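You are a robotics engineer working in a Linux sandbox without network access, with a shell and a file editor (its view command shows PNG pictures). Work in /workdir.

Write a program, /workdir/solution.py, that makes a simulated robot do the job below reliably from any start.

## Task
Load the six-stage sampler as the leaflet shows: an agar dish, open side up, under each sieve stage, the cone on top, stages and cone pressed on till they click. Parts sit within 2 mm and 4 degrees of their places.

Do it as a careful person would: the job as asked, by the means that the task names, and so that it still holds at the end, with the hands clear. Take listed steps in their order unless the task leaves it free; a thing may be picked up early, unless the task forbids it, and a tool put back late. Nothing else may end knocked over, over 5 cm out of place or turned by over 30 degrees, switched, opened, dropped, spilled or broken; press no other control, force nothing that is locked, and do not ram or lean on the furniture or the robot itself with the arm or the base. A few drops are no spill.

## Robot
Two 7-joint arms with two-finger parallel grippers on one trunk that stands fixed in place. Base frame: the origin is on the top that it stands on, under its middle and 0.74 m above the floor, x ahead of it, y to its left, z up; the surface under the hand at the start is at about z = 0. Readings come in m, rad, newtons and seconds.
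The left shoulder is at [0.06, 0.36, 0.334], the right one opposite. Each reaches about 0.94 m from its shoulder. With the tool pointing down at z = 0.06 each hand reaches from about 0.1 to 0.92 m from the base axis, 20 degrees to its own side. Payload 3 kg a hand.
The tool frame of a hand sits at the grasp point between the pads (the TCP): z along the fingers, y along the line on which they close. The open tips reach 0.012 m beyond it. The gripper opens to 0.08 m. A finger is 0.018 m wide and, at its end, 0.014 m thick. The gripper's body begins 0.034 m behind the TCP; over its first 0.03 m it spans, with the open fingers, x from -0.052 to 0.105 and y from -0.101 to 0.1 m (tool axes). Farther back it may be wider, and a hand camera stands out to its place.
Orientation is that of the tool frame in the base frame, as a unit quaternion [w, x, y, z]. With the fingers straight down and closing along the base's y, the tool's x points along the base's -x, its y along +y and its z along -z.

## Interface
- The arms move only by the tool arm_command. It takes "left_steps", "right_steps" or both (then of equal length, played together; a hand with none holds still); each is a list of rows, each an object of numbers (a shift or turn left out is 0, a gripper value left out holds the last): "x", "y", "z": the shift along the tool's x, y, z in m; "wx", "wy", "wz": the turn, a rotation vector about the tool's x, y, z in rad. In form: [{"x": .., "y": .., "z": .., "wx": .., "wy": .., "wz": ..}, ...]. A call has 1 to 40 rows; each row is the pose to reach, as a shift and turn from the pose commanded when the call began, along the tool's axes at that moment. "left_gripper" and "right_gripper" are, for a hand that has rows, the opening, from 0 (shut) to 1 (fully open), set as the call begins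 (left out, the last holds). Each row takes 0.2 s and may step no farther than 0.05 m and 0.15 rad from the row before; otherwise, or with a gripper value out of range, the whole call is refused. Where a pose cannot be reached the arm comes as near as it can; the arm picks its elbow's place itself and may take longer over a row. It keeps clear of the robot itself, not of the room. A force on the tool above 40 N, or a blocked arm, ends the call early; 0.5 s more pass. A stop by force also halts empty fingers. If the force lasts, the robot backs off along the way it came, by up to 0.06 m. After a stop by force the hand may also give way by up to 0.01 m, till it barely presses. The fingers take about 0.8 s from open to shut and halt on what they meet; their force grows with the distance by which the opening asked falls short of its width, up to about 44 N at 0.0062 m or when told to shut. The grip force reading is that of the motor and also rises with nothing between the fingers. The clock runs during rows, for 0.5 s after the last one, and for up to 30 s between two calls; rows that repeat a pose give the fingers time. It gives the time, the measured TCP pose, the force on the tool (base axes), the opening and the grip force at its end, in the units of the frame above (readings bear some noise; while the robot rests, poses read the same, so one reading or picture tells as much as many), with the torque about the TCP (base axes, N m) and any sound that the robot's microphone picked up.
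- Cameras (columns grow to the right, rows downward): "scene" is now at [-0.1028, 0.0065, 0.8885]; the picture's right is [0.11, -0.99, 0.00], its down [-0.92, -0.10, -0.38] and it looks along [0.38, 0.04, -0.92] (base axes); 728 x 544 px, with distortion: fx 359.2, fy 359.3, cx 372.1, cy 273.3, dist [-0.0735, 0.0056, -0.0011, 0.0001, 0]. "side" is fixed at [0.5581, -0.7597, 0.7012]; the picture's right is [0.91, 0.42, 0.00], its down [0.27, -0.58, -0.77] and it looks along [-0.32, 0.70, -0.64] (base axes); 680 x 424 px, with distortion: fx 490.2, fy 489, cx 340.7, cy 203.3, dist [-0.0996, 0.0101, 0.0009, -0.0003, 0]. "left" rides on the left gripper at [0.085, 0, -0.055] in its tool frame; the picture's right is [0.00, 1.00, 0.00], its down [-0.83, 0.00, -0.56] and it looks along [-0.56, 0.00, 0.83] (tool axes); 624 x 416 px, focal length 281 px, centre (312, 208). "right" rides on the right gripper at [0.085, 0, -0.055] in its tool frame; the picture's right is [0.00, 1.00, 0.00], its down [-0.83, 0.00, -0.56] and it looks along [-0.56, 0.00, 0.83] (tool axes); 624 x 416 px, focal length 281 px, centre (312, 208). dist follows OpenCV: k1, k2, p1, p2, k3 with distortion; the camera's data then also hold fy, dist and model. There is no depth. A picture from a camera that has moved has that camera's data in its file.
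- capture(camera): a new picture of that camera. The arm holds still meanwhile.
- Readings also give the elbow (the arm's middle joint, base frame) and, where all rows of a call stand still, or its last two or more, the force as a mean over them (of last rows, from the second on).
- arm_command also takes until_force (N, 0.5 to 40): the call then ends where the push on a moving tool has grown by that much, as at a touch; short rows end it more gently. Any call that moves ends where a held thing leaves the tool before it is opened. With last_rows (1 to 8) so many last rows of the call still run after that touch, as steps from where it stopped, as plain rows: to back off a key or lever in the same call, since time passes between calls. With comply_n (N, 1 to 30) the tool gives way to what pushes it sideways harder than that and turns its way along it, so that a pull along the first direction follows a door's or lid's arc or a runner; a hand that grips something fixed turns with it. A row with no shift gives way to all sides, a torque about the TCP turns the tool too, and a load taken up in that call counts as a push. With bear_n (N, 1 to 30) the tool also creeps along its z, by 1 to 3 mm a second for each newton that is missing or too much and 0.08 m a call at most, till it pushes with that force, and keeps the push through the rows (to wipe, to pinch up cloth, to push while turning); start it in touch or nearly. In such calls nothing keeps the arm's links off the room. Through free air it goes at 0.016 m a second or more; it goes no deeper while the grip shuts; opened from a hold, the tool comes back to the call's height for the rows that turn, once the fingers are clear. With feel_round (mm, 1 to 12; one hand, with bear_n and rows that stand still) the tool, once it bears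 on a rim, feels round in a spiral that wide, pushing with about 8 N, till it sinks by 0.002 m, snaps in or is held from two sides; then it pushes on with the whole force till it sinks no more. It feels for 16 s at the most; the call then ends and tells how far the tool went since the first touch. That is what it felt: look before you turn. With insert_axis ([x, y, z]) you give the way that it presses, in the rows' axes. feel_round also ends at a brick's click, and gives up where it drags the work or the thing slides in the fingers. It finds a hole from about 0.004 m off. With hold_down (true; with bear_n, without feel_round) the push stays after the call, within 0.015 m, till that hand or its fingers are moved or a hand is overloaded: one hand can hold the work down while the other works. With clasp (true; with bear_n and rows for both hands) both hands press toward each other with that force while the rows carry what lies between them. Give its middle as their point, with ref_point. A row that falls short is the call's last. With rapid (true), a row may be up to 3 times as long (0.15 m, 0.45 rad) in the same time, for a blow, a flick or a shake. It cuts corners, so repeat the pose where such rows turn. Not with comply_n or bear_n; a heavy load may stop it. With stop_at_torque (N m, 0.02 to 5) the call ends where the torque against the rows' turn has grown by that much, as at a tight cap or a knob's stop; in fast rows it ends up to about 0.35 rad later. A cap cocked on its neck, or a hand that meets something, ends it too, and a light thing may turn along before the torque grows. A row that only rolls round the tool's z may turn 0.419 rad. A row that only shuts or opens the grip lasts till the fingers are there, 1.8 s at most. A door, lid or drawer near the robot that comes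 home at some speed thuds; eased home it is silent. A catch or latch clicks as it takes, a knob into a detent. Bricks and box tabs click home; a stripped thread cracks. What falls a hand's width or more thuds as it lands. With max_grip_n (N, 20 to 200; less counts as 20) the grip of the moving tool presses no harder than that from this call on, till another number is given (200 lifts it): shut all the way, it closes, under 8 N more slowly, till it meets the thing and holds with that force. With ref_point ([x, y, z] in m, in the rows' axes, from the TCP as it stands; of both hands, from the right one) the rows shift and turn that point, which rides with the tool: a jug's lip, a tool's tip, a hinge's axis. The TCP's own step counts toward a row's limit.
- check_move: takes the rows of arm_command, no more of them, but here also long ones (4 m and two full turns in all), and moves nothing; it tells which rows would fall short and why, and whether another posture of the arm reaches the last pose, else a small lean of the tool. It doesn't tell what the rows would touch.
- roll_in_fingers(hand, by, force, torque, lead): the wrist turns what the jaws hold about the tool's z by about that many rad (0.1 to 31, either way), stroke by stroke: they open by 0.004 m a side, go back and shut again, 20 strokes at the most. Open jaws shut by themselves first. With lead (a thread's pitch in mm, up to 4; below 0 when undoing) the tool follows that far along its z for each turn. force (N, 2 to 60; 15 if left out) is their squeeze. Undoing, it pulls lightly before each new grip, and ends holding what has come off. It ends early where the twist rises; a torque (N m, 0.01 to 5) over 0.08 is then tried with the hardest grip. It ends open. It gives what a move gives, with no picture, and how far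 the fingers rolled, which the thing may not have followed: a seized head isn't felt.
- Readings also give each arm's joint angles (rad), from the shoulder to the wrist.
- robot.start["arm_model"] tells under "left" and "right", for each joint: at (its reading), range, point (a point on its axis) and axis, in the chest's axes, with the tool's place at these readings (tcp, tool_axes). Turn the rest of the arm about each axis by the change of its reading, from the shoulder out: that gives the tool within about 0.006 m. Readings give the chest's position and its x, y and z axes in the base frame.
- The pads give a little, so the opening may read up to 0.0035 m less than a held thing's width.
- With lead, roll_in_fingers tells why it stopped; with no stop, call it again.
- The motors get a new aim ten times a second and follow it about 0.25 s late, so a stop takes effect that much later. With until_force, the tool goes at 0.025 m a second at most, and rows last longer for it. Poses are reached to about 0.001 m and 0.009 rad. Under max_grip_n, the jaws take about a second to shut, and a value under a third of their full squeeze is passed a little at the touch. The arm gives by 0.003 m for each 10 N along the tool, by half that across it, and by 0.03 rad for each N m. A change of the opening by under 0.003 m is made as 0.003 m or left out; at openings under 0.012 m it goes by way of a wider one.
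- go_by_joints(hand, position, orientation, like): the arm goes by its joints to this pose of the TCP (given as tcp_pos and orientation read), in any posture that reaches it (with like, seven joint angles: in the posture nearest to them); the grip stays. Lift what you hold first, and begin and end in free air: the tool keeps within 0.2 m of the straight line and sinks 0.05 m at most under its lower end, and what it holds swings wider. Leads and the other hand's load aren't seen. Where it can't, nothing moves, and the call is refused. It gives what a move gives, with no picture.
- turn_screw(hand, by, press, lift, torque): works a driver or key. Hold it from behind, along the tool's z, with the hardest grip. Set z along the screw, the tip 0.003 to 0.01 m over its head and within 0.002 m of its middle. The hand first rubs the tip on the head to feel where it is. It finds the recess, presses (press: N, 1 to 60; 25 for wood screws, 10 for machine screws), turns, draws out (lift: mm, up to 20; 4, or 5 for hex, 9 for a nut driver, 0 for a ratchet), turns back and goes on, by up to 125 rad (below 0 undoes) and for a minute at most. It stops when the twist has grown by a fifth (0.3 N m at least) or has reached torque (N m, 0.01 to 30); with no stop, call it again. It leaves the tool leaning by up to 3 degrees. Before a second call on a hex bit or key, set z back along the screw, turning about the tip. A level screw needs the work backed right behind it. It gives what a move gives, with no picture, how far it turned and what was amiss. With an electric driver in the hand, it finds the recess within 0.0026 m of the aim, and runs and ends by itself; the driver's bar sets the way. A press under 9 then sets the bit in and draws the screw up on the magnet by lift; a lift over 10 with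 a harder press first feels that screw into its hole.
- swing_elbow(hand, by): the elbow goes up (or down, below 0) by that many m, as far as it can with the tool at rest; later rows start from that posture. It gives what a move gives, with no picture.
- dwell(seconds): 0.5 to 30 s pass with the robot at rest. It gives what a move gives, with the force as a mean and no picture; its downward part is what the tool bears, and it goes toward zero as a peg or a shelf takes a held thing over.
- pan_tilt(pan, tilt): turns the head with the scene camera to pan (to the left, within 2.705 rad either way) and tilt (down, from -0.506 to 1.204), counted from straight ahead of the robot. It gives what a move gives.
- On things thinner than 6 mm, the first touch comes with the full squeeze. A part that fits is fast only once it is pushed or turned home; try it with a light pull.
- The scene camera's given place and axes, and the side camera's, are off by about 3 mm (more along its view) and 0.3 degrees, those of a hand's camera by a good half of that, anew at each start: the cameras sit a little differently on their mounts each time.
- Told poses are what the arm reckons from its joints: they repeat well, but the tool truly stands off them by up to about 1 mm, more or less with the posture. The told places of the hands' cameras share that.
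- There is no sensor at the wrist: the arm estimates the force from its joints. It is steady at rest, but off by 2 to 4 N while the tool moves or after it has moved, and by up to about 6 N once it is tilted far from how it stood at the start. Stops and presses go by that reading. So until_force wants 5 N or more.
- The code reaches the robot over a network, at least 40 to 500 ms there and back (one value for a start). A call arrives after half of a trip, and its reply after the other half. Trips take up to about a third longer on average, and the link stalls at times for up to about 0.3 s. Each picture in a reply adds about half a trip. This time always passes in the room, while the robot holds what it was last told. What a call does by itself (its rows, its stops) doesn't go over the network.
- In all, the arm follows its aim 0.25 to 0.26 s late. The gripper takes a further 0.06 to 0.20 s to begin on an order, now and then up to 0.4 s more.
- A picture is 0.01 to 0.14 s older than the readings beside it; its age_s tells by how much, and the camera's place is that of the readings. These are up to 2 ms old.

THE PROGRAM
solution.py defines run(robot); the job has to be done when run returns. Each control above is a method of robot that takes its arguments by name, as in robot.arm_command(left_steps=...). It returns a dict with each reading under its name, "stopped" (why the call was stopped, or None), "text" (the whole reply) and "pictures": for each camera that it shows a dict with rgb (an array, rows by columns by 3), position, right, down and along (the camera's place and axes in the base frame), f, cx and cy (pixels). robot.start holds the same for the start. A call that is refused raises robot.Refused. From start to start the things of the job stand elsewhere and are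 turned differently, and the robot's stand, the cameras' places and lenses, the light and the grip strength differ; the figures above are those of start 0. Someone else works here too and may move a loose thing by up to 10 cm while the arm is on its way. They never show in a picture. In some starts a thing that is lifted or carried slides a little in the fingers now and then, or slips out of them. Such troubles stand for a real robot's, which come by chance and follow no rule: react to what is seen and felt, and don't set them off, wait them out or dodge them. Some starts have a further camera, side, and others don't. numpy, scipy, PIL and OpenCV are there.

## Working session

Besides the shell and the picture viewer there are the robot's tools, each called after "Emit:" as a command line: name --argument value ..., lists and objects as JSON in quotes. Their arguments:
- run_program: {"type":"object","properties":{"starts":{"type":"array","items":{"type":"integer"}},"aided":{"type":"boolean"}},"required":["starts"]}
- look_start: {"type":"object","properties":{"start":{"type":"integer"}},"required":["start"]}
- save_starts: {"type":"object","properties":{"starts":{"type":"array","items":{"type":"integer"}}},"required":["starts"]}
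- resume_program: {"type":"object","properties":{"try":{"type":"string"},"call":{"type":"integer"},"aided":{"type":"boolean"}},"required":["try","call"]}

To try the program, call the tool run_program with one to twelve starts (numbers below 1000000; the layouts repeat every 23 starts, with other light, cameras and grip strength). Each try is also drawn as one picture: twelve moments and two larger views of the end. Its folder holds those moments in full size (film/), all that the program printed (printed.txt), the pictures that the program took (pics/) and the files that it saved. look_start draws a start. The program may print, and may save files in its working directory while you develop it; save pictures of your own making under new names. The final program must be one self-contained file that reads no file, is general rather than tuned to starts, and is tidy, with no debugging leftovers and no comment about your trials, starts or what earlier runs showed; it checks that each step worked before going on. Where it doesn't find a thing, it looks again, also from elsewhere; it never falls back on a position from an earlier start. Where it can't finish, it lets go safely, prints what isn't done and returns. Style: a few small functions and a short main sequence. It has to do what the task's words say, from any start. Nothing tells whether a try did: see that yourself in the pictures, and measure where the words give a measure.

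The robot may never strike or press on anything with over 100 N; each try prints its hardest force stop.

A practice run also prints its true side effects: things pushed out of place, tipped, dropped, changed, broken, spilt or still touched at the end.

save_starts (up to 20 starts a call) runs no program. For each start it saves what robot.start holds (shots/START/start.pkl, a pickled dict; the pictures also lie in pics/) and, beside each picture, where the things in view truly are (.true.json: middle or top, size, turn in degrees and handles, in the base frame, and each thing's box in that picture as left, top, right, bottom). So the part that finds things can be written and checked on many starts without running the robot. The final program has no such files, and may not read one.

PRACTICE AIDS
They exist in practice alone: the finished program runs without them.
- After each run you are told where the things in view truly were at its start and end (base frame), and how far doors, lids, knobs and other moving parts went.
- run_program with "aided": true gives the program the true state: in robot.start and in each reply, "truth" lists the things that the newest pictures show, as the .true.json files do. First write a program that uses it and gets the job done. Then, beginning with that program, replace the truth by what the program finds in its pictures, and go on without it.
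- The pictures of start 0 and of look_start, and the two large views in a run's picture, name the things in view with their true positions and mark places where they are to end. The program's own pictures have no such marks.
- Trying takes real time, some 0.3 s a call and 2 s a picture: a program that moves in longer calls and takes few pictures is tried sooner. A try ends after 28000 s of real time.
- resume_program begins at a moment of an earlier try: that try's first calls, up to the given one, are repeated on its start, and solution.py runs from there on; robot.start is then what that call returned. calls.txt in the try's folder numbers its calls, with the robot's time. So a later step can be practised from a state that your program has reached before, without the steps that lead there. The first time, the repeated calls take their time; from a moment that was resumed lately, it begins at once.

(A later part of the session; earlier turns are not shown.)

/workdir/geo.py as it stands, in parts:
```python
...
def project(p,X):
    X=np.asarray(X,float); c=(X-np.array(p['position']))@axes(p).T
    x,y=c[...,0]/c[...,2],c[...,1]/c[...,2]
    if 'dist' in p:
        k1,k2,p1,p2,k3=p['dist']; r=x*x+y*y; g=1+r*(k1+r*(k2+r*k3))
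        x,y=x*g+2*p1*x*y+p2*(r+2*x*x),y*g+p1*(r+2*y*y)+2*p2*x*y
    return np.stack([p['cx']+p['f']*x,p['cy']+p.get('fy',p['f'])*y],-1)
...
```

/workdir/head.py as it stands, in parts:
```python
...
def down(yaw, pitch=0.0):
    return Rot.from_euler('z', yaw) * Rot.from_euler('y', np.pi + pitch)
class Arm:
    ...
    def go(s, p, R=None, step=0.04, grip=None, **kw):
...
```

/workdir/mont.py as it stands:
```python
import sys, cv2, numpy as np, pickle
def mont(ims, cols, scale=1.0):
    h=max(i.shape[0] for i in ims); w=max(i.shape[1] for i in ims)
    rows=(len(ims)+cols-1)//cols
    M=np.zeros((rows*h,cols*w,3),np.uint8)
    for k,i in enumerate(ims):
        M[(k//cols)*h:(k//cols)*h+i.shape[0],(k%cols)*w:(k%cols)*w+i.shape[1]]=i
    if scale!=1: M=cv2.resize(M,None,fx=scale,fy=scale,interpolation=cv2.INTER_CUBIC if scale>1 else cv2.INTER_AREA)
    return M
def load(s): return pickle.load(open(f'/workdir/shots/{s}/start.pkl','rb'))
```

View /workdir/v/top.png

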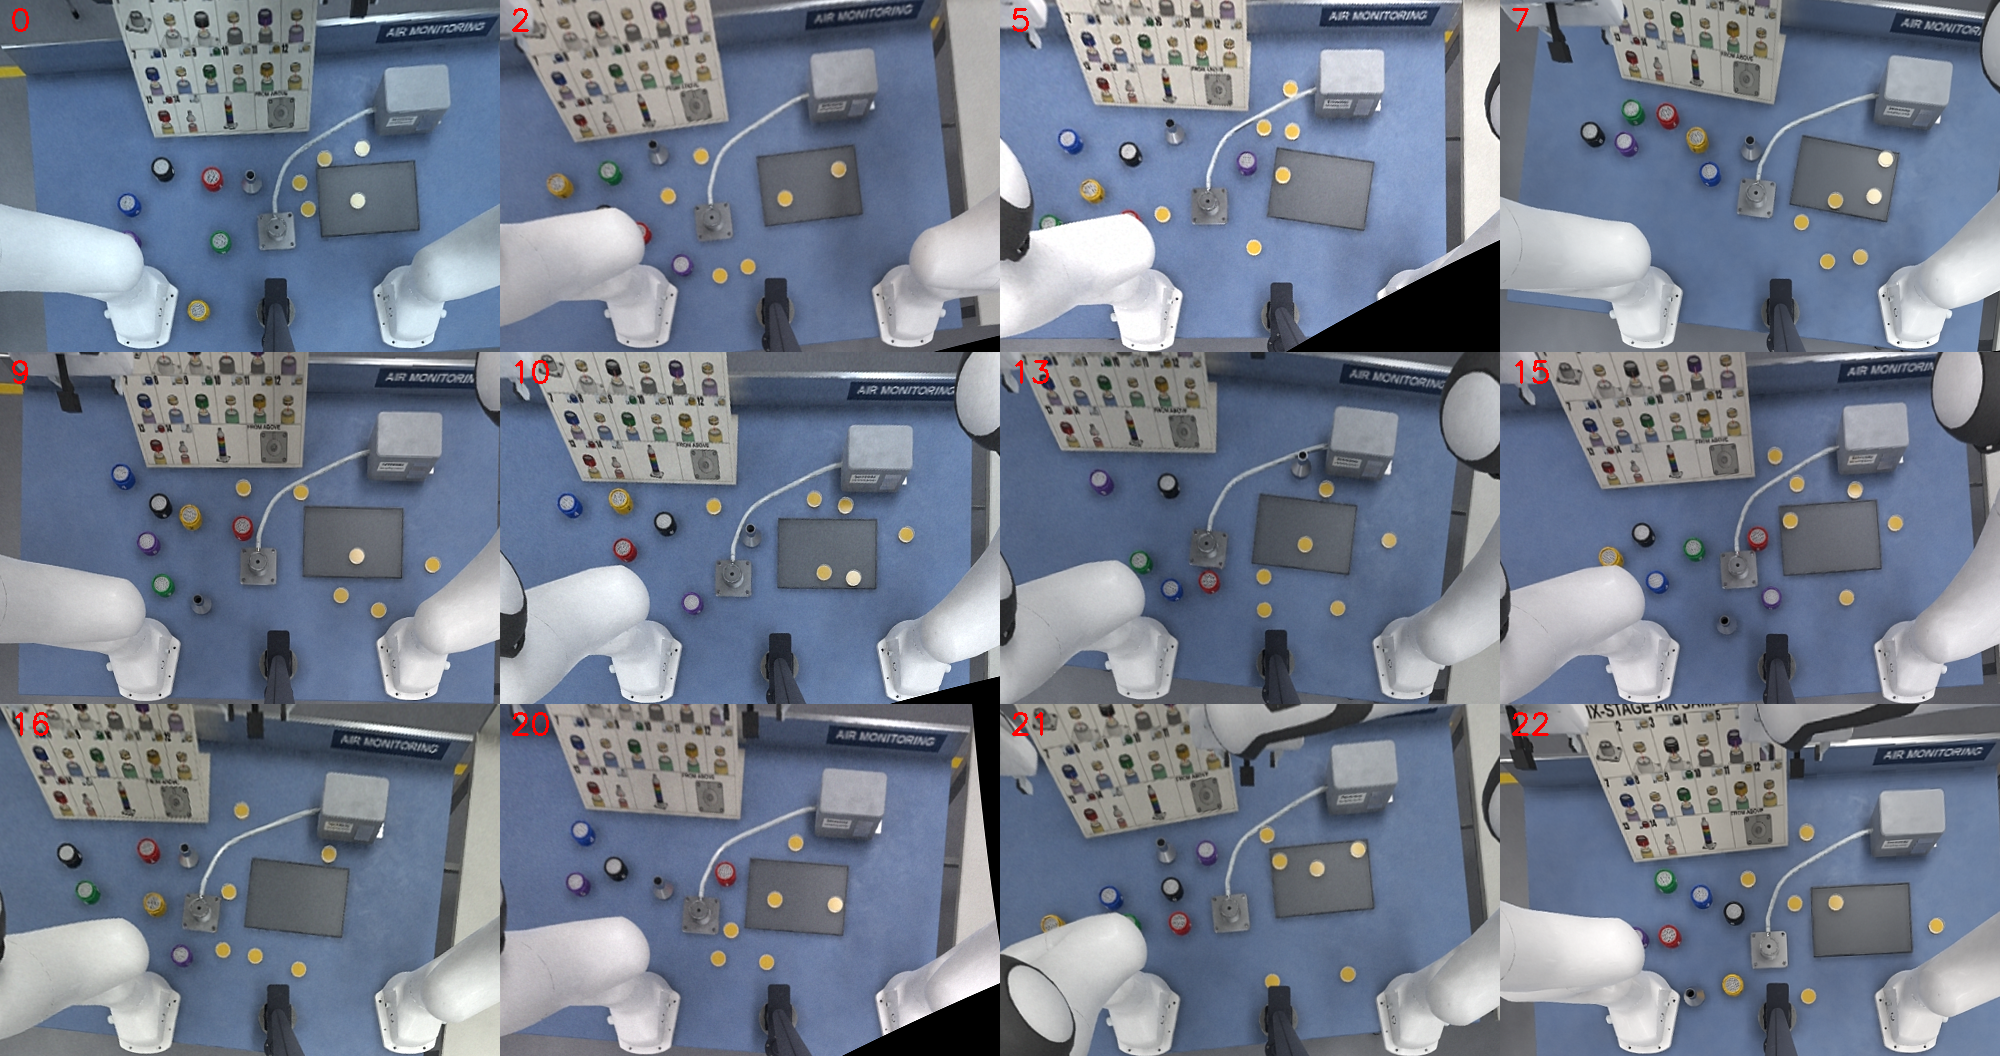

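```bash
cd /workdir; cat head.py > solution.py; cat >> solution.py <<'E'
def rows(A, poses):
    return [dict(zip(('x', 'y', 'z', 'wx', 'wy', 'wz'), map(float, np.r_[A.R.inv().apply(np.array(p) - A.p), (A.R.inv() * R).as_rotvec()]))) for p, R in poses]
def run(robot):
    L, Rr = Arm(robot, 'left'), Arm(robot, 'right')
    pics = []
    def shot(c):
        rep = robot.capture(camera=c); pics.append((c, rep['pictures'][c], {k: v for k, v in rep.items() if k != 'pictures'}))
    L.go([0.40, 0.45, 0.40], down(0, 0.5)); Rr.go([0.40, -0.35, 0.40], down(0, 0.5))
    shot('left'); shot('right'); shot('scene'); shot('side')
    Rr.go([0.35, -0.55, 0.35], down(-0.6)); L.go([0.36, 0.36, 0.2], down(0))
    out = []
    for xy in ((0.191, 0.393), (0.007, 0.207), (0.128, 0.249), (0.1, 0.553), (0.107, 0.015), (0.213, 0.363), (0.2, 0.506)):
        for lean in (0, 0.35, -0.35):
            for yaw in range(-150, 181, 30):
                R = down(np.radians(yaw), lean)
                r = robot.check_move(left_steps=rows(L, [([*xy, 0.1], R), ([*xy, 0.02], R)]))
                out.append(('left', xy, lean, yaw, r['text']))
    L.go([0.35, 0.55, 0.35], down(0.6)); Rr.go([0.36, -0.1, 0.25], down(0))
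    shot('scene'); shot('side')
    for xy in ((0.191, 0.393), (0.007, 0.207), (0.128, 0.249), (0.107, 0.015)):
        for lean in (0, 0.35, -0.35):
            for yaw in range(-150, 181, 30):
                R = down(np.radians(yaw), lean)
                r = robot.check_move(right_steps=rows(Rr, [([*xy, 0.1], R), ([*xy, 0.02], R)]))
                out.append(('right', xy, lean, yaw, r['text']))
    pickle.dump((pics, out), open('explore3.pkl', 'wb'))
E
```

```text
(no output)
```

Emit:
run_program --starts '[0]' --aided true

```text
start 0: the program ran to its end; ended at 108 s after 408 calls; force stops 0; side effects: none; picture: runs/005_start0/film.png
truly, at the start (base frame, m): small agar dish middle [0.448, -0.236, 0.007], turned 49.0 degrees; small agar dish middle [0.304, -0.222, 0.011], turned 42.0 degrees; small agar dish middle [0.353, -0.066, 0.007], turned 83.0 degrees; small agar dish middle [0.282, -0.089, 0.007], turned 124.0 degrees; small agar dish middle [0.419, -0.134, 0.007], turned 15.0 degrees; small agar dish middle [0.166, -0.45, 0.007], turned -10.0 degrees; sieve stage middle [0.387, 0.303, 0.015], turned -7.0 degrees; sieve stage middle [0.191, 0.393, 0.015], turned -44.0 degrees; sieve stage middle [0.291, 0.393, 0.015], turned -162.0 degrees; sieve stage middle [0.192, 0.147, 0.015], turned -74.0 degrees; sieve stage middle [0.007, 0.207, 0.015], turned 27.0 degrees; sieve stage middle [0.361, 0.169, 0.015], turned -158.0 degrees; inlet cone middle [0.351, 0.065, 0.026], turned -91.0 degrees; leaflet middle [0.584, 0.122, 0.133], turned -88.0 degrees; dish tray middle [0.312, -0.252, 0.005], turned -86.0 degrees
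truly, at the end (base frame, m): small agar dish middle [0.448, -0.236, 0.007], turned 49.0 degrees; small agar dish middle [0.304, -0.222, 0.011], turned 42.0 degrees; small agar dish middle [0.353, -0.066, 0.007], turned 83.0 degrees; small agar dish middle [0.282, -0.089, 0.007], turned 124.0 degrees; small agar dish middle [0.419, -0.134, 0.007], turned 15.0 degrees; small agar dish middle [0.166, -0.45, 0.007], turned -10.0 degrees; sieve stage middle [0.387, 0.303, 0.015], turned -7.0 degrees; sieve stage middle [0.191, 0.393, 0.015], turned -44.0 degrees; sieve stage middle [0.291, 0.393, 0.015], turned -162.0 degrees; sieve stage middle [0.192, 0.147, 0.015], turned -74.0 degrees; sieve stage middle [0.007, 0.207, 0.015], turned 27.0 degrees; sieve stage middle [0.361, 0.169, 0.015], turned -158.0 degrees; inlet cone middle [0.351, 0.065, 0.026], turned -91.0 degrees; dish tray middle [0.312, -0.252, 0.005], turned -86.0 degrees; leaflet middle [0.584, 0.122, 0.133], turned -88.0 degrees
left [0.4  0.45 0.4 ] None [-0.0002 -0.0001  0.0002] F [-0.9, -0.1, -0.3] T [0.26, -0.21, 0.0] 0.08 0.2 {}
right [ 0.4  -0.35  0.4 ] None [-0.0001  0.0002 -0.0001] F [-0.6, 0.5, -2.1] T [0.02, 0.26, 0.01] 0.08 0.1 {}
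right [ 0.35 -0.55  0.35] None [-0.0003  0.     -0.0006] F [-0.6, 1.2, -0.8] T [-0.09, 0.02, -0.06] 0.08 0.1 {}
left [0.36 0.36 0.2 ] None [0.     0.0002 0.    ] F [-0.1, 0.5, -1.4] T [0.09, -0.11, 0.15] 0.08 0.1 {}
left [0.35 0.55 0.35] None [-0.0002 -0.0001 -0.0007] F [-0.2, -0.3, -0.9] T [0.26, -0.21, 0.08] 0.08 0.1 {}
right [ 0.36 -0.1   0.25] None [-0.0001  0.0003 -0.0004] F [-0.4, -1.5, 0.1] T [0.04, -0.18, -0.05] 0.08 0.1 {}
```

```bash
cd /workdir; python3 -c "
from mont import *
import re,glob
pics,out=pickle.load(open(glob.glob('runs/005*/explore3.pkl')[0],'rb'))
cv2.imwrite('v/e1.png',mont([p['rgb'][:,:,::-1] for c,p,_ in pics],3,0.9))
seen={}
for o in out:
    k=re.sub(r'-?[0-9.]+','#',o[4]); seen.setdefault(k,(len(seen),o[4]))
for k,v in seen.items(): print(v)
for i in range(0,len(out),12):
    print(out[i][:3],' '.join('%2d'%seen[re.sub(r'-?[0-9.]+','#',o[4])][0] for o in out[i:i+12]))
"
```

```text
(0, "left hand would fall short: row 1, 2 (row 1: the arm would meet the robot's body; short by 0.159 m and 2.094 rad; no clear posture reaches the last pose from here; it does with the tool turned by [-0.262, 0.454, 0.0] rad about the base axes)")
(1, "left hand would fall short: row 1, 2 (row 1: the arm would meet the robot's body; short by 0.16 m and 1.257 rad; no clear posture reaches the last pose from here)")
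(2, "left hand would fall short: row 1, 2 (row 1: the arm would meet the robot's body; short by 0.354 m and 1.396 rad; another posture of the arm reaches the last pose)")
(3, 'left hand would fall short: row 1, 2 (row 1: joint 1 at its end (1 is at the shoulder); short by 0.006 m and 0.017 rad; no clear posture reaches the last pose from here; it does with the tool turned by [-0.122, 0.209, 0.087] rad about the base axes)')
(4, "left hand would fall short: row 1 (row 1: the arm would meet the robot's body; short by 0.037 m and 0.052 rad; another posture of the arm reaches the last pose)")
(5, 'left hand would fall short: row 1, 2 (row 1: joint 2, 4 at its end (1 is at the shoulder); short by 0.269 m and 0.663 rad; another posture of the arm reaches the last pose)')
(6, 'every row is in reach')
(7, 'left hand would fall short: row 1 (row 1: joint 2, 4 at its end (1 is at the shoulder); short by 0.15 m and 1.326 rad; another posture of the arm reaches the last pose)')
(8, 'right hand would fall short: row 1, 2 (row 1: the arm would meet the other arm; short by 0.247 m and 1.204 rad; no clear posture reaches the last pose from here)')
(9, 'right hand would fall short: row 1, 2 (row 1: the arm would meet the other arm; short by 0.072 m and 0.087 rad; no clear posture reaches the last pose from here; it does with the tool turned by [0.262, 0.454, 0.0] rad about the base axes)')
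(10, "right hand would fall short: row 1, 2 (row 1: the arm would meet the robot's body; short by 0.078 m and 0.297 rad; no clear posture reaches the last pose from here)")
(11, "right hand would fall short: row 1, 2 (row 1: the arm would meet the robot's body; short by 0.04 m and 0.192 rad; no clear posture reaches the last pose from here; it does with the tool turned by [0.262, 0.454, 0.0] rad about the base axes)")
(12, 'right hand would fall short: row 1, 2 (row 1: the arm would meet the other arm; short by 0.066 m and 0.14 rad; another posture of the arm reaches the last pose)')
(13, "right hand would fall short: row 1, 2 (row 1: the arm would meet the robot's body; short by 0.049 m and 0.105 rad; another posture of the arm reaches the last pose)")
(14, "right hand would fall short: row 2 (row 2: the arm would meet the robot's body; short by 0.075 m and 0.0 rad; no clear posture reaches the last pose from here; it does with the tool turned by [0.07, 0.244, 0.07] rad about the base axes)")
(15, 'right hand would fall short: row 1, 2 (row 1: joint 7 at its end (1 is at the shoulder); short by 0.098 m and 0.82 rad; no clear posture reaches the last pose from here; it does with the tool turned by [-0.244, 0.07, -0.07] rad about the base axes)')
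('left', (0.191, 0.393), 0)  0  0  1  1  1  1  1  1  1  1  1  0
('left', (0.191, 0.393), 0.35)  1  1  1  1  0  0  0  0  1  1  1  1
('left', (0.191, 0.393), -0.35)  0  0  1  1  1  1  1  1  1  1  0  0
('left', (0.007, 0.207), 0)  1  0  1  0  1  1  1  0  2  0  1  1
('left', (0.007, 0.207), 0.35)  0  0  0  0  0  1  1  0  0  1  1  1
('left', (0.007, 0.207), -0.35)  1  1  1  1  1  1  0  0  0  2  0  1
('left', (0.128, 0.249), 0)  1  1  1  1  1  1  1  1  0  0  0  1
('left', (0.128, 0.249), 0.35)  1  1  0  0  0  1  1  1  1  1  1  1
('left', (0.128, 0.249), -0.35)  1  1  1  1  1  1  1  1  0  0  0  1
('left', (0.1, 0.553), 0)  2  2  2  2  2  2  2  2  0  2  2  2
('left', (0.1, 0.553), 0.35)  0  2  2  2  0  2  2  2  2  2  2  2
('left', (0.1, 0.553), -0.35)  2  2  2  2  2  0  2  0  0  0  0  2
('left', (0.107, 0.015), 0)  2  2  1  0  2  0  0  2  1  0  2  2
('left', (0.107, 0.015), 0.35)  0  0  1  3  4  4  4  5  0  1  0  0
('left', (0.107, 0.015), -0.35)  2  2  0  1  2  1  0  0  1  0  2  5
('left', (0.213, 0.363), 0)  0  0  1  1  0  1  1  0  1  1  0  0
('left', (0.213, 0.363), 0.35)  0  1  1  0  0  0  0  0  1  1  0  0
('left', (0.213, 0.363), -0.35)  2  0  1  1  0  1  1  1  1  0  2  5
('left', (0.2, 0.506), 0)  2  2  2  2  2  2  2  0  2  2  2  2
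('left', (0.2, 0.506), 0.35)  2  2  2  0  2  6  6  6  6  5  5  0
('left', (0.2, 0.506), -0.35)  5  7  2  2  0  2  0  0  0  2  2  2
('right', (0.191, 0.393), 0)  8  8  8  8  8  8  8  8  8  8  8  8
('right', (0.191, 0.393), 0.35)  8  8  8  8  9  8  8  8  8  8  8  8
('right', (0.191, 0.393), -0.35)  9  8  8  8  8  8  8  8  8 10 11  9
('right', (0.007, 0.207), 0) 10 10 10 10 10  8  8 12 12  9  8  8
('right', (0.007, 0.207), 0.35) 11 11 11 11 11 10  8  9  9  8  8 10
('right', (0.007, 0.207), -0.35) 10 10 10 10 10 10 11 13  6  6 11 10
('right', (0.128, 0.249), 0) 10 10  8  8  8  8  8  8  9  9  9  8
('right', (0.128, 0.249), 0.35) 10 10  9  9  9 10 10  8  8  8  8  8
('right', (0.128, 0.249), -0.35) 10  8  8  8  8  8 10 10 11 14 14  8
('right', (0.107, 0.015), 0) 13 13 11 11  6 11 14  6 11 14  6  6
('right', (0.107, 0.015), 0.35) 15 11 10 14  6  6  6  6 14 11  6 14
('right', (0.107, 0.015), -0.35) 13 13 10 11 11 10 14 14 10 14  6  6
```

View /workdir/v/e1.png

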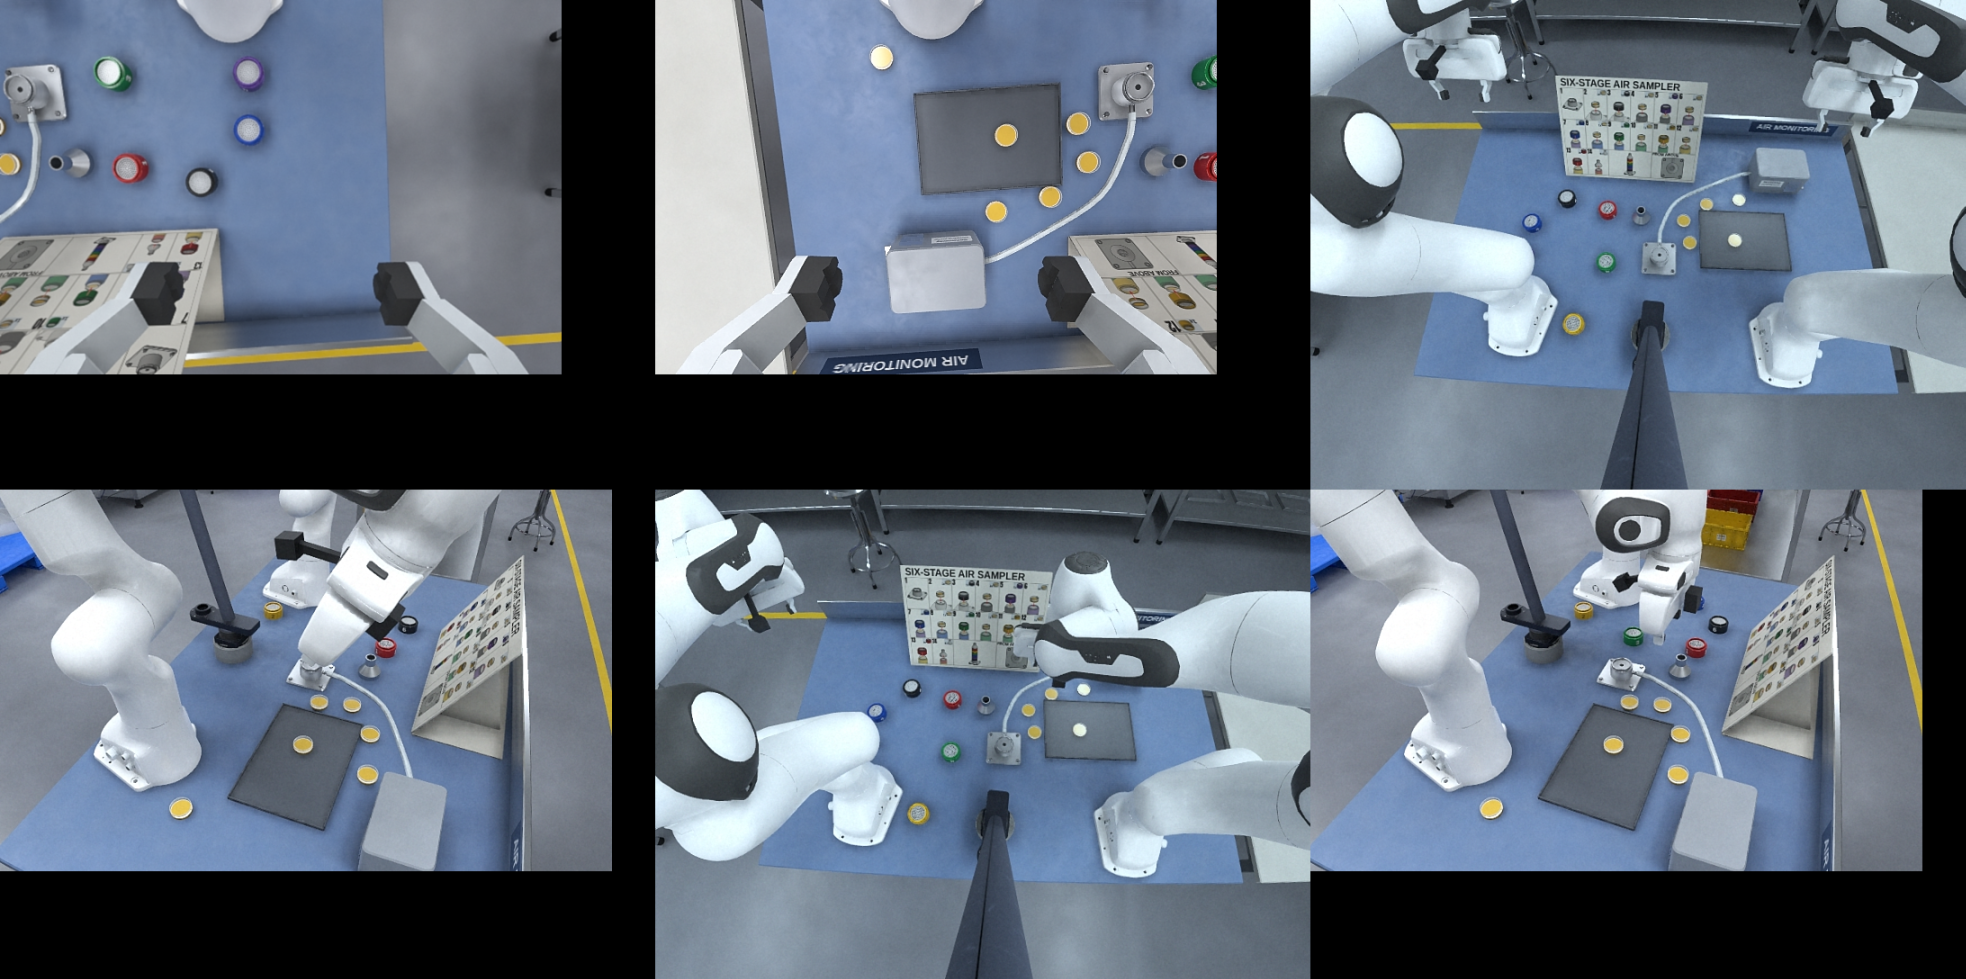

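```bash
cd /workdir; cat > ov1.py <<'E'
from mont import *; from geo import *
import glob
pics,out=pickle.load(open(glob.glob('runs/005*/explore3.pkl')[0],'rb'))
d=load(0)
# orthographic side slices of the hand, the mast and the foot, from the side camera
def slab(p,o,u,v,w,h,res):
    a=np.arange(-w,w,res); b=np.arange(h,-h,-res)
    X=np.array(o)+a[None,:,None]*np.array(u)+b[:,None,None]*np.array(v)
    uv=project(p,X).astype(np.float32)-0.5
    im=cv2.remap(p['rgb'][:,:,::-1].copy(),uv[...,0],uv[...,1],cv2.INTER_CUBIC)
    for t in np.arange(-0.3,0.31,0.05):
        c=int((t+w)/res); r=int((h-t)/res); col=(0,0,255) if abs(t)<1e-6 else (0,255,255)
        cv2.line(im,(c,0),(c,9999),col,1); cv2.line(im,(0,r),(9999,r),col,1)
    return im
p,r=pics[3][1],pics[3][2]
q=r['right_orientation']; R=Rot.from_quat([*q[1:],q[0]]).as_matrix()
ims=[slab(p,np.array(r['right_tcp_pos'])-0.1*R[:,2],R[:,0]*-1,-R[:,2],0.15,0.15,0.0006)]
ims.append(slab(pics[5][1],[0,0,0.1],[1,0,0],[0,0,1],0.15,0.15,0.0006))
ims.append(slab(load(2)['pictures']['side'],[0,0,0.1],[0,1,0],[0,0,1],0.15,0.15,0.0006))
ims.append(slab(load(19)['pictures']['side'],[0,0,0.1],[1,0,0],[0,0,1],0.15,0.15,0.0006))
ims.append(slab(pics[4][1],[0.06,-0.36,0.0],[0,-1,0],[1,0,0],0.2,0.2,0.0008))
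ims.append(slab(pics[5][1],[0.06,-0.36,0.15],[1,0,0],[0,0,1],0.25,0.25,0.001))
ims.append(slab(pics[1][1],[0.06,-0.36,0.0],[0,-1,0],[1,0,0],0.2,0.2,0.0008))
ims.append(slab(pics[4][1],[0.0,0,0.09],[0,-1,0],[1,0,0],0.15,0.15,0.0006))
cv2.imwrite('v/e1.png',mont(ims,4))
E
python3 ov1.py
```

```text
Traceback (most recent call last):
  File "/workdir/ov1.py", line 16, in <module>
    q=r['right_orientation']; R=Rot.from_quat([*q[1:],q[0]]).as_matrix()
      ~^^^^^^^^^^^^^^^^^^^^^
KeyError: 'right_orientation'
```

View /workdir/v/e1.png

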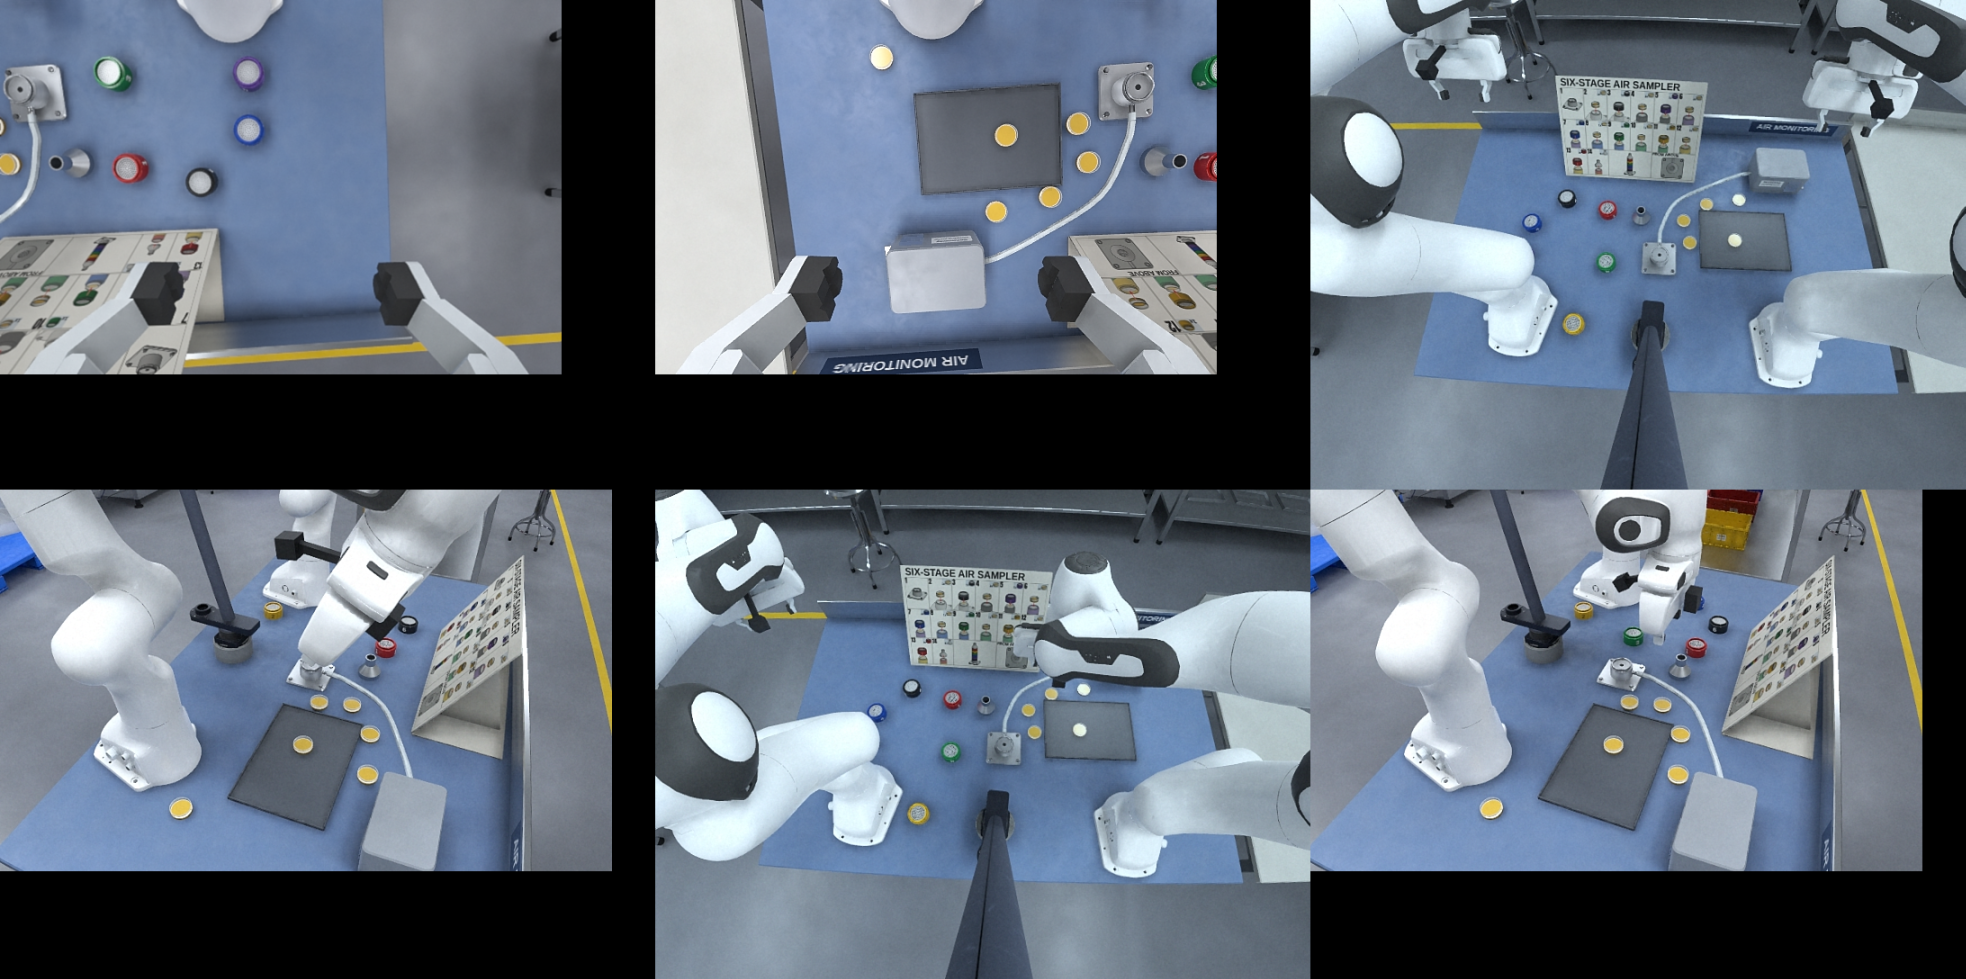

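```bash
cd /workdir; python3 - <<'E'
s=open('ov1.py').read()
s=s.replace("q=r['right_orientation']; R=Rot.from_quat([*q[1:],q[0]]).as_matrix()","print({k:v for k,v in r.items() if k!='truth'}); R=Rot.from_euler('y',np.pi+0.5).as_matrix(); r={'right_tcp_pos':[0.4,-0.35,0.4]}")
open('ov1.py','w').write(s)
E
python3 ov1.py
```

```text
{'stopped': None, 'text': 'taken', 'taken': ''}
```

View /workdir/v/e1.png

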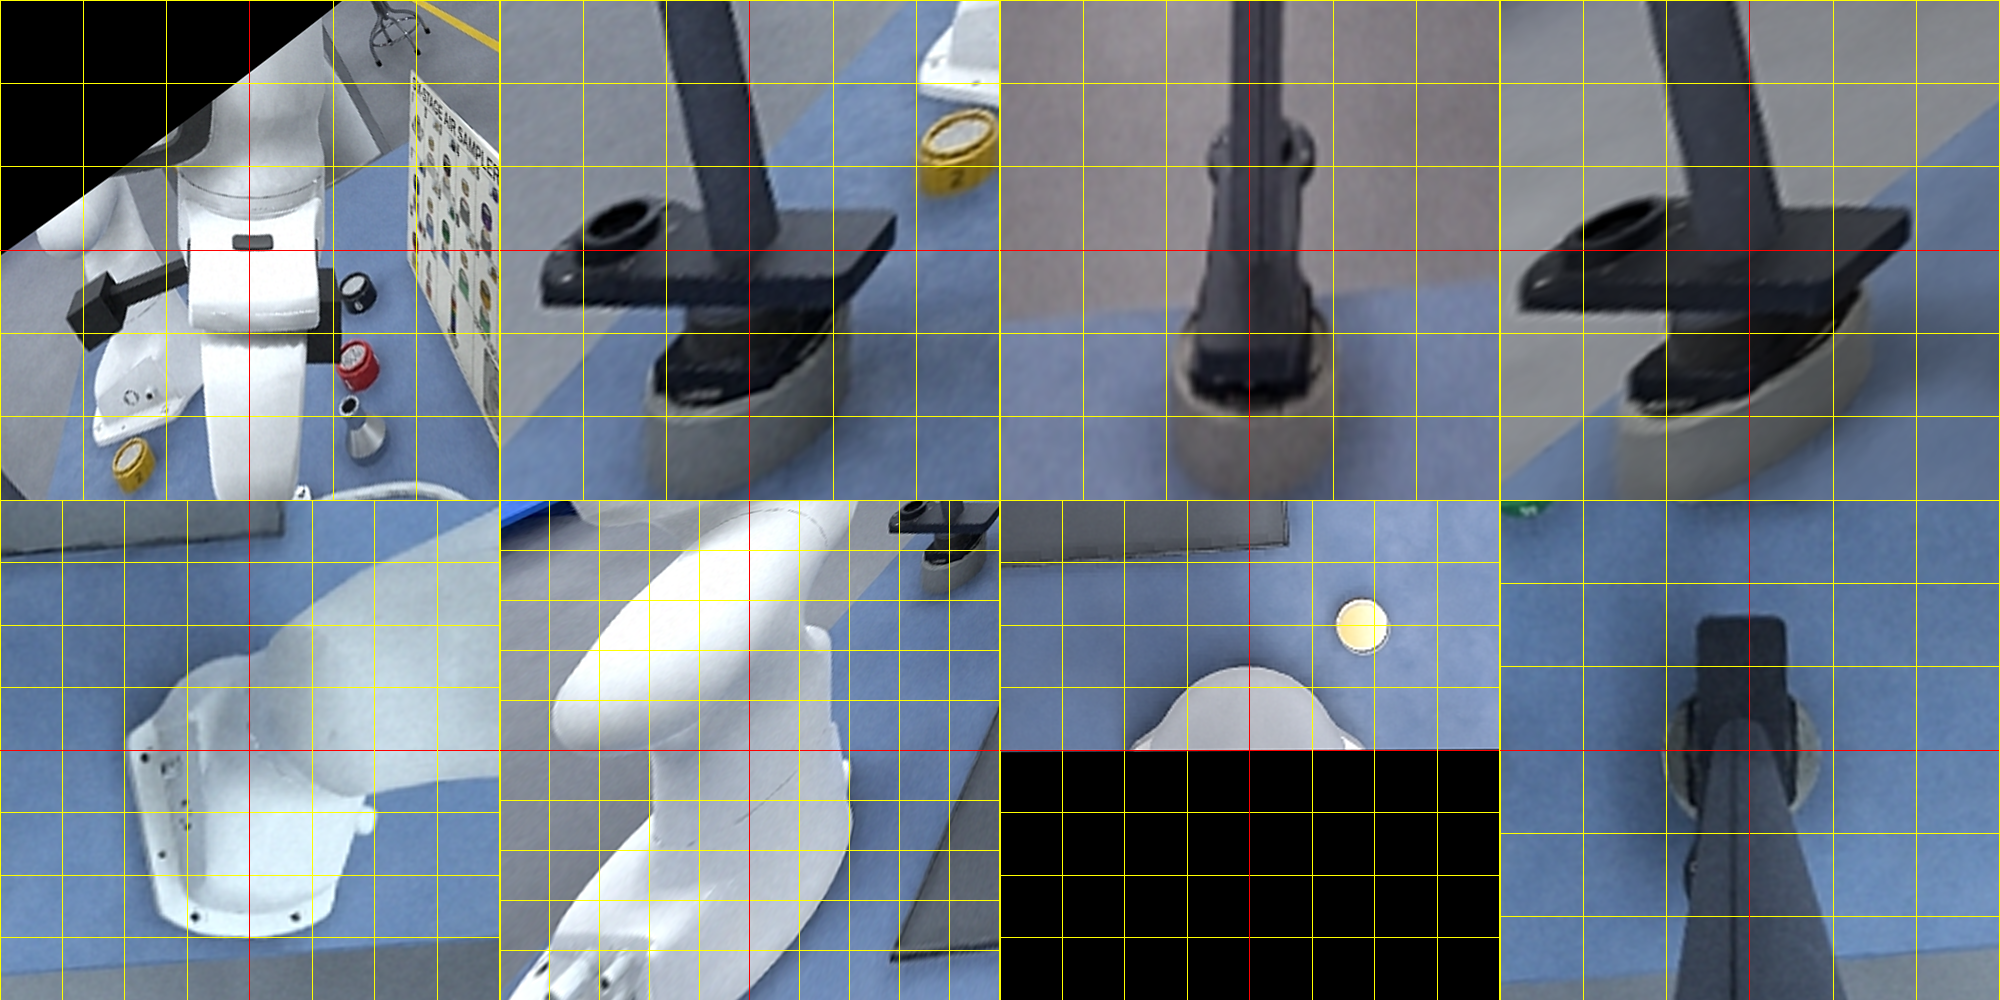

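```bash
cd /workdir; cat > kin.py <<'E'
import numpy as np
UP = np.array([0., 0., 1.])
SIDE = {"left": 1, "right": -1}
UPPER, FORE, CRANK, WRIST, TOOL = 0.316, 0.384, 0.0825, 0.088, 0.207
LIMITS = np.array([[-2.862, 2.862], [-1.727, 1.727], [-2.862, 2.862], [0.105, 3.036], [-2.862, 2.862], [-0.575, 3.124], [-3.647, 2.076]])
def shoulder(hand): return np.array([0.06, 0.36 * SIDE[hand], 0.334])
def signs(hand): return np.array([-SIDE[hand], 1] * 3 + [-SIDE[hand]])
def unit(v): return v / (np.linalg.norm(v, axis=-1, keepdims=True) + 1e-12)
def dot(a, b): return np.sum(a * b, -1, keepdims=True)
def spin(v, axis, angle): return v * np.cos(angle) + np.cross(axis, v) * np.sin(angle)
def chain(hand, q):
    q = np.atleast_2d(q) * signs(hand)
    a = [np.tile([0., 1., 0.], (len(q), 1)), np.tile(UP, (len(q), 1))]
    for i in range(7):
        a.append(spin(a[-2], a[-1], q[:, i:i + 1]))
    elbow = shoulder(hand) + UPPER * a[3] + CRANK * np.cross(a[4], a[3])
    wrist = elbow - CRANK * np.cross(a[4], a[5]) + FORE * a[5]
    tcp = wrist + WRIST * np.cross(a[7], a[6]) + TOOL * a[7]
    return a, elbow, wrist, tcp, np.stack([np.cross(a[8], a[7]), a[8], a[7]], -1)
def postures(hand, tcp, R, n=72):
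    psi = np.tile(np.linspace(0, 2 * np.pi, n, endpoint=False), 4)[:, None]
    bend, flip = np.repeat([[1, 1], [1, -1], [-1, 1], [-1, -1]], n, 0).T[:, :, None]
    x, y, z = R.T
    out = np.cos(psi) * x + np.sin(psi) * y
    span = tcp - TOOL * z - WRIST * out - shoulder(hand)
    length, upper, fore = np.sqrt(dot(span, span)), np.hypot(UPPER, CRANK), np.hypot(FORE, CRANK)
    with np.errstate(invalid="ignore"):
        opening = np.arccos((fore**2 + length**2 - upper**2) / (2 * fore * length)) + np.arctan2(CRANK, FORE)
        angle = np.arctan2(dot(span, z), dot(span, out)) + bend * np.arccos(length * np.cos(opening) / np.hypot(dot(span, z), dot(span, out)))
    a5 = np.cos(angle) * out + np.sin(angle) * z
    a4 = unit(np.cross(span, a5))
    a3 = spin(unit(span - FORE * a5 + CRANK * np.cross(a4, a5)), a4, -np.arctan2(CRANK, UPPER))
    a = [np.array([0., 1., 0.]), UP, flip * unit(np.cross(UP, a3)), a3, a4, a5, np.cross(out, z), z, y]
    q = np.hstack([np.arctan2(dot(np.cross(a[i], a[i + 2]), a[i + 1]), dot(a[i], a[i + 2])) for i in range(7)]) * signs(hand)
    q[:, 6] -= 2 * np.pi * (q[:, 6] > LIMITS[6, 1])
    return q[np.all((q > LIMITS[:, 0] + 0.02) & (q < LIMITS[:, 1] - 0.02), 1)]
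def balls(hand, q):
    a, E, W, T, R = chain(hand, q)
    S = shoulder(hand) + 0 * E; s = -SIDE[hand]; x, y, z = R[..., 0], R[..., 1], R[..., 2]
    G = {}
    G['sh'] = [(S + k * a[2], .062) for k in (-.065, 0, .065)] + [(S - .07 * UP - s * .03 * a[2], .06)]
    G['up'] = [(S + k * a[3] + s * j * a[2], .058) for k, j in ((.07, .035), (.14, 0), (.2, 0), (.25, 0))]
    G['el'] = [(E + k * a[4], .06) for k in (-.05, .05)]
    G['fo'] = [(W - k * a[5], .057) for k in (.31, .26, .21)] + [(W - k * a[5] + s * j * a[6], .045) for k, j in ((.15, .06), (.1, .08), (.05, .085))]
    G['wr'] = [(W + s * j * a[6], .053) for j in (.07, .0)] + [(T - k * z, .047) for k in (.245, .19, .14)]
    G['ha'] = [(T - .068 * z + j * y, .036) for j in (-.07, -.035, 0, .035, .07)] + [(T - .06 * z + .088 * x, .022), (T - .075 * z + .055 * x, .015), (T - .055 * z - .035 * x, .027)] + [(T + j * y - k * z, .014) for j in (-.045, .045) for k in (0, .02)]
    return {k: (np.stack([c for c, r in v], 1), np.array([r for c, r in v])) for k, v in G.items()}
def fixed():
    B = []
    for s in (1, -1):
        B += [([.06, .36 * s, h], r) for h, r in ((.02, .075), (.08, .068), (.14, .058), (.2, .058))] + [([-.015, .36 * s, .03], .08), ([.04, .36 * s, .0], .09)]
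    B += [([0, 0, .02], .05)] + [([k, 0, .09], .032) for k in (-.09, -.045, 0, .025, .05)] + [([-.2 * h, 0, .1 + h], .028) for h in np.arange(.04, .8, .04)]
    return np.array([c for c, r in B]), np.array([r for c, r in B])
E
cat > ov2.py <<'E'
from mont import *; from geo import *; from kin import *
ims=[]
for s,cam in ((0,'scene'),(0,'side'),(2,'side'),(5,'side'),(13,'side'),(6,'scene')):
    d=load(s); p=d['pictures'][cam]; im=p['rgb'][:,:,::-1].copy()
    L=[fixed()]
    for h in SIDE:
        q=np.array(d[h+'_joint angles']); a,E,W,T,R=chain(h,q); Q=postures(h,T[0],R[0],720)
        print(h,(T[0]-d[h+'_tcp_pos']).round(4),(E[0]-d[h+'_elbow']).round(4),np.abs(Q-q).max(1).min().round(3),np.abs(chain(h,Q)[3]-T).max().round(6))
        L+=[(c[0],r) for c,r in balls(h,q).values()]
    for C,Rr in L:
        for c,r in zip(C,Rr):
            dep=(c-p['position'])@p['along']
            if dep>0.15: cv2.circle(im,tuple(project(p,c).astype(int)),int(r*p['f']/dep),(0,0,255),1)
    ims.append(im)
cv2.imwrite('v/e1.png',mont(ims,3,0.9))
E
python3 ov2.py | head -4
```

```text
left [-0.0001 -0.0008  0.0003] [-0.0006 -0.0004  0.0001] 0.0 0.0
right [-0.0003  0.     -0.0004] [ 0.0004  0.0004 -0.    ] 0.092 0.0
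left [-0.0001 -0.0008  0.0003] [-0.0006 -0.0004  0.0001] 0.0 0.0
right [-0.0003  0.     -0.0004] [ 0.0004  0.0004 -0.    ] 0.092 0.0
```

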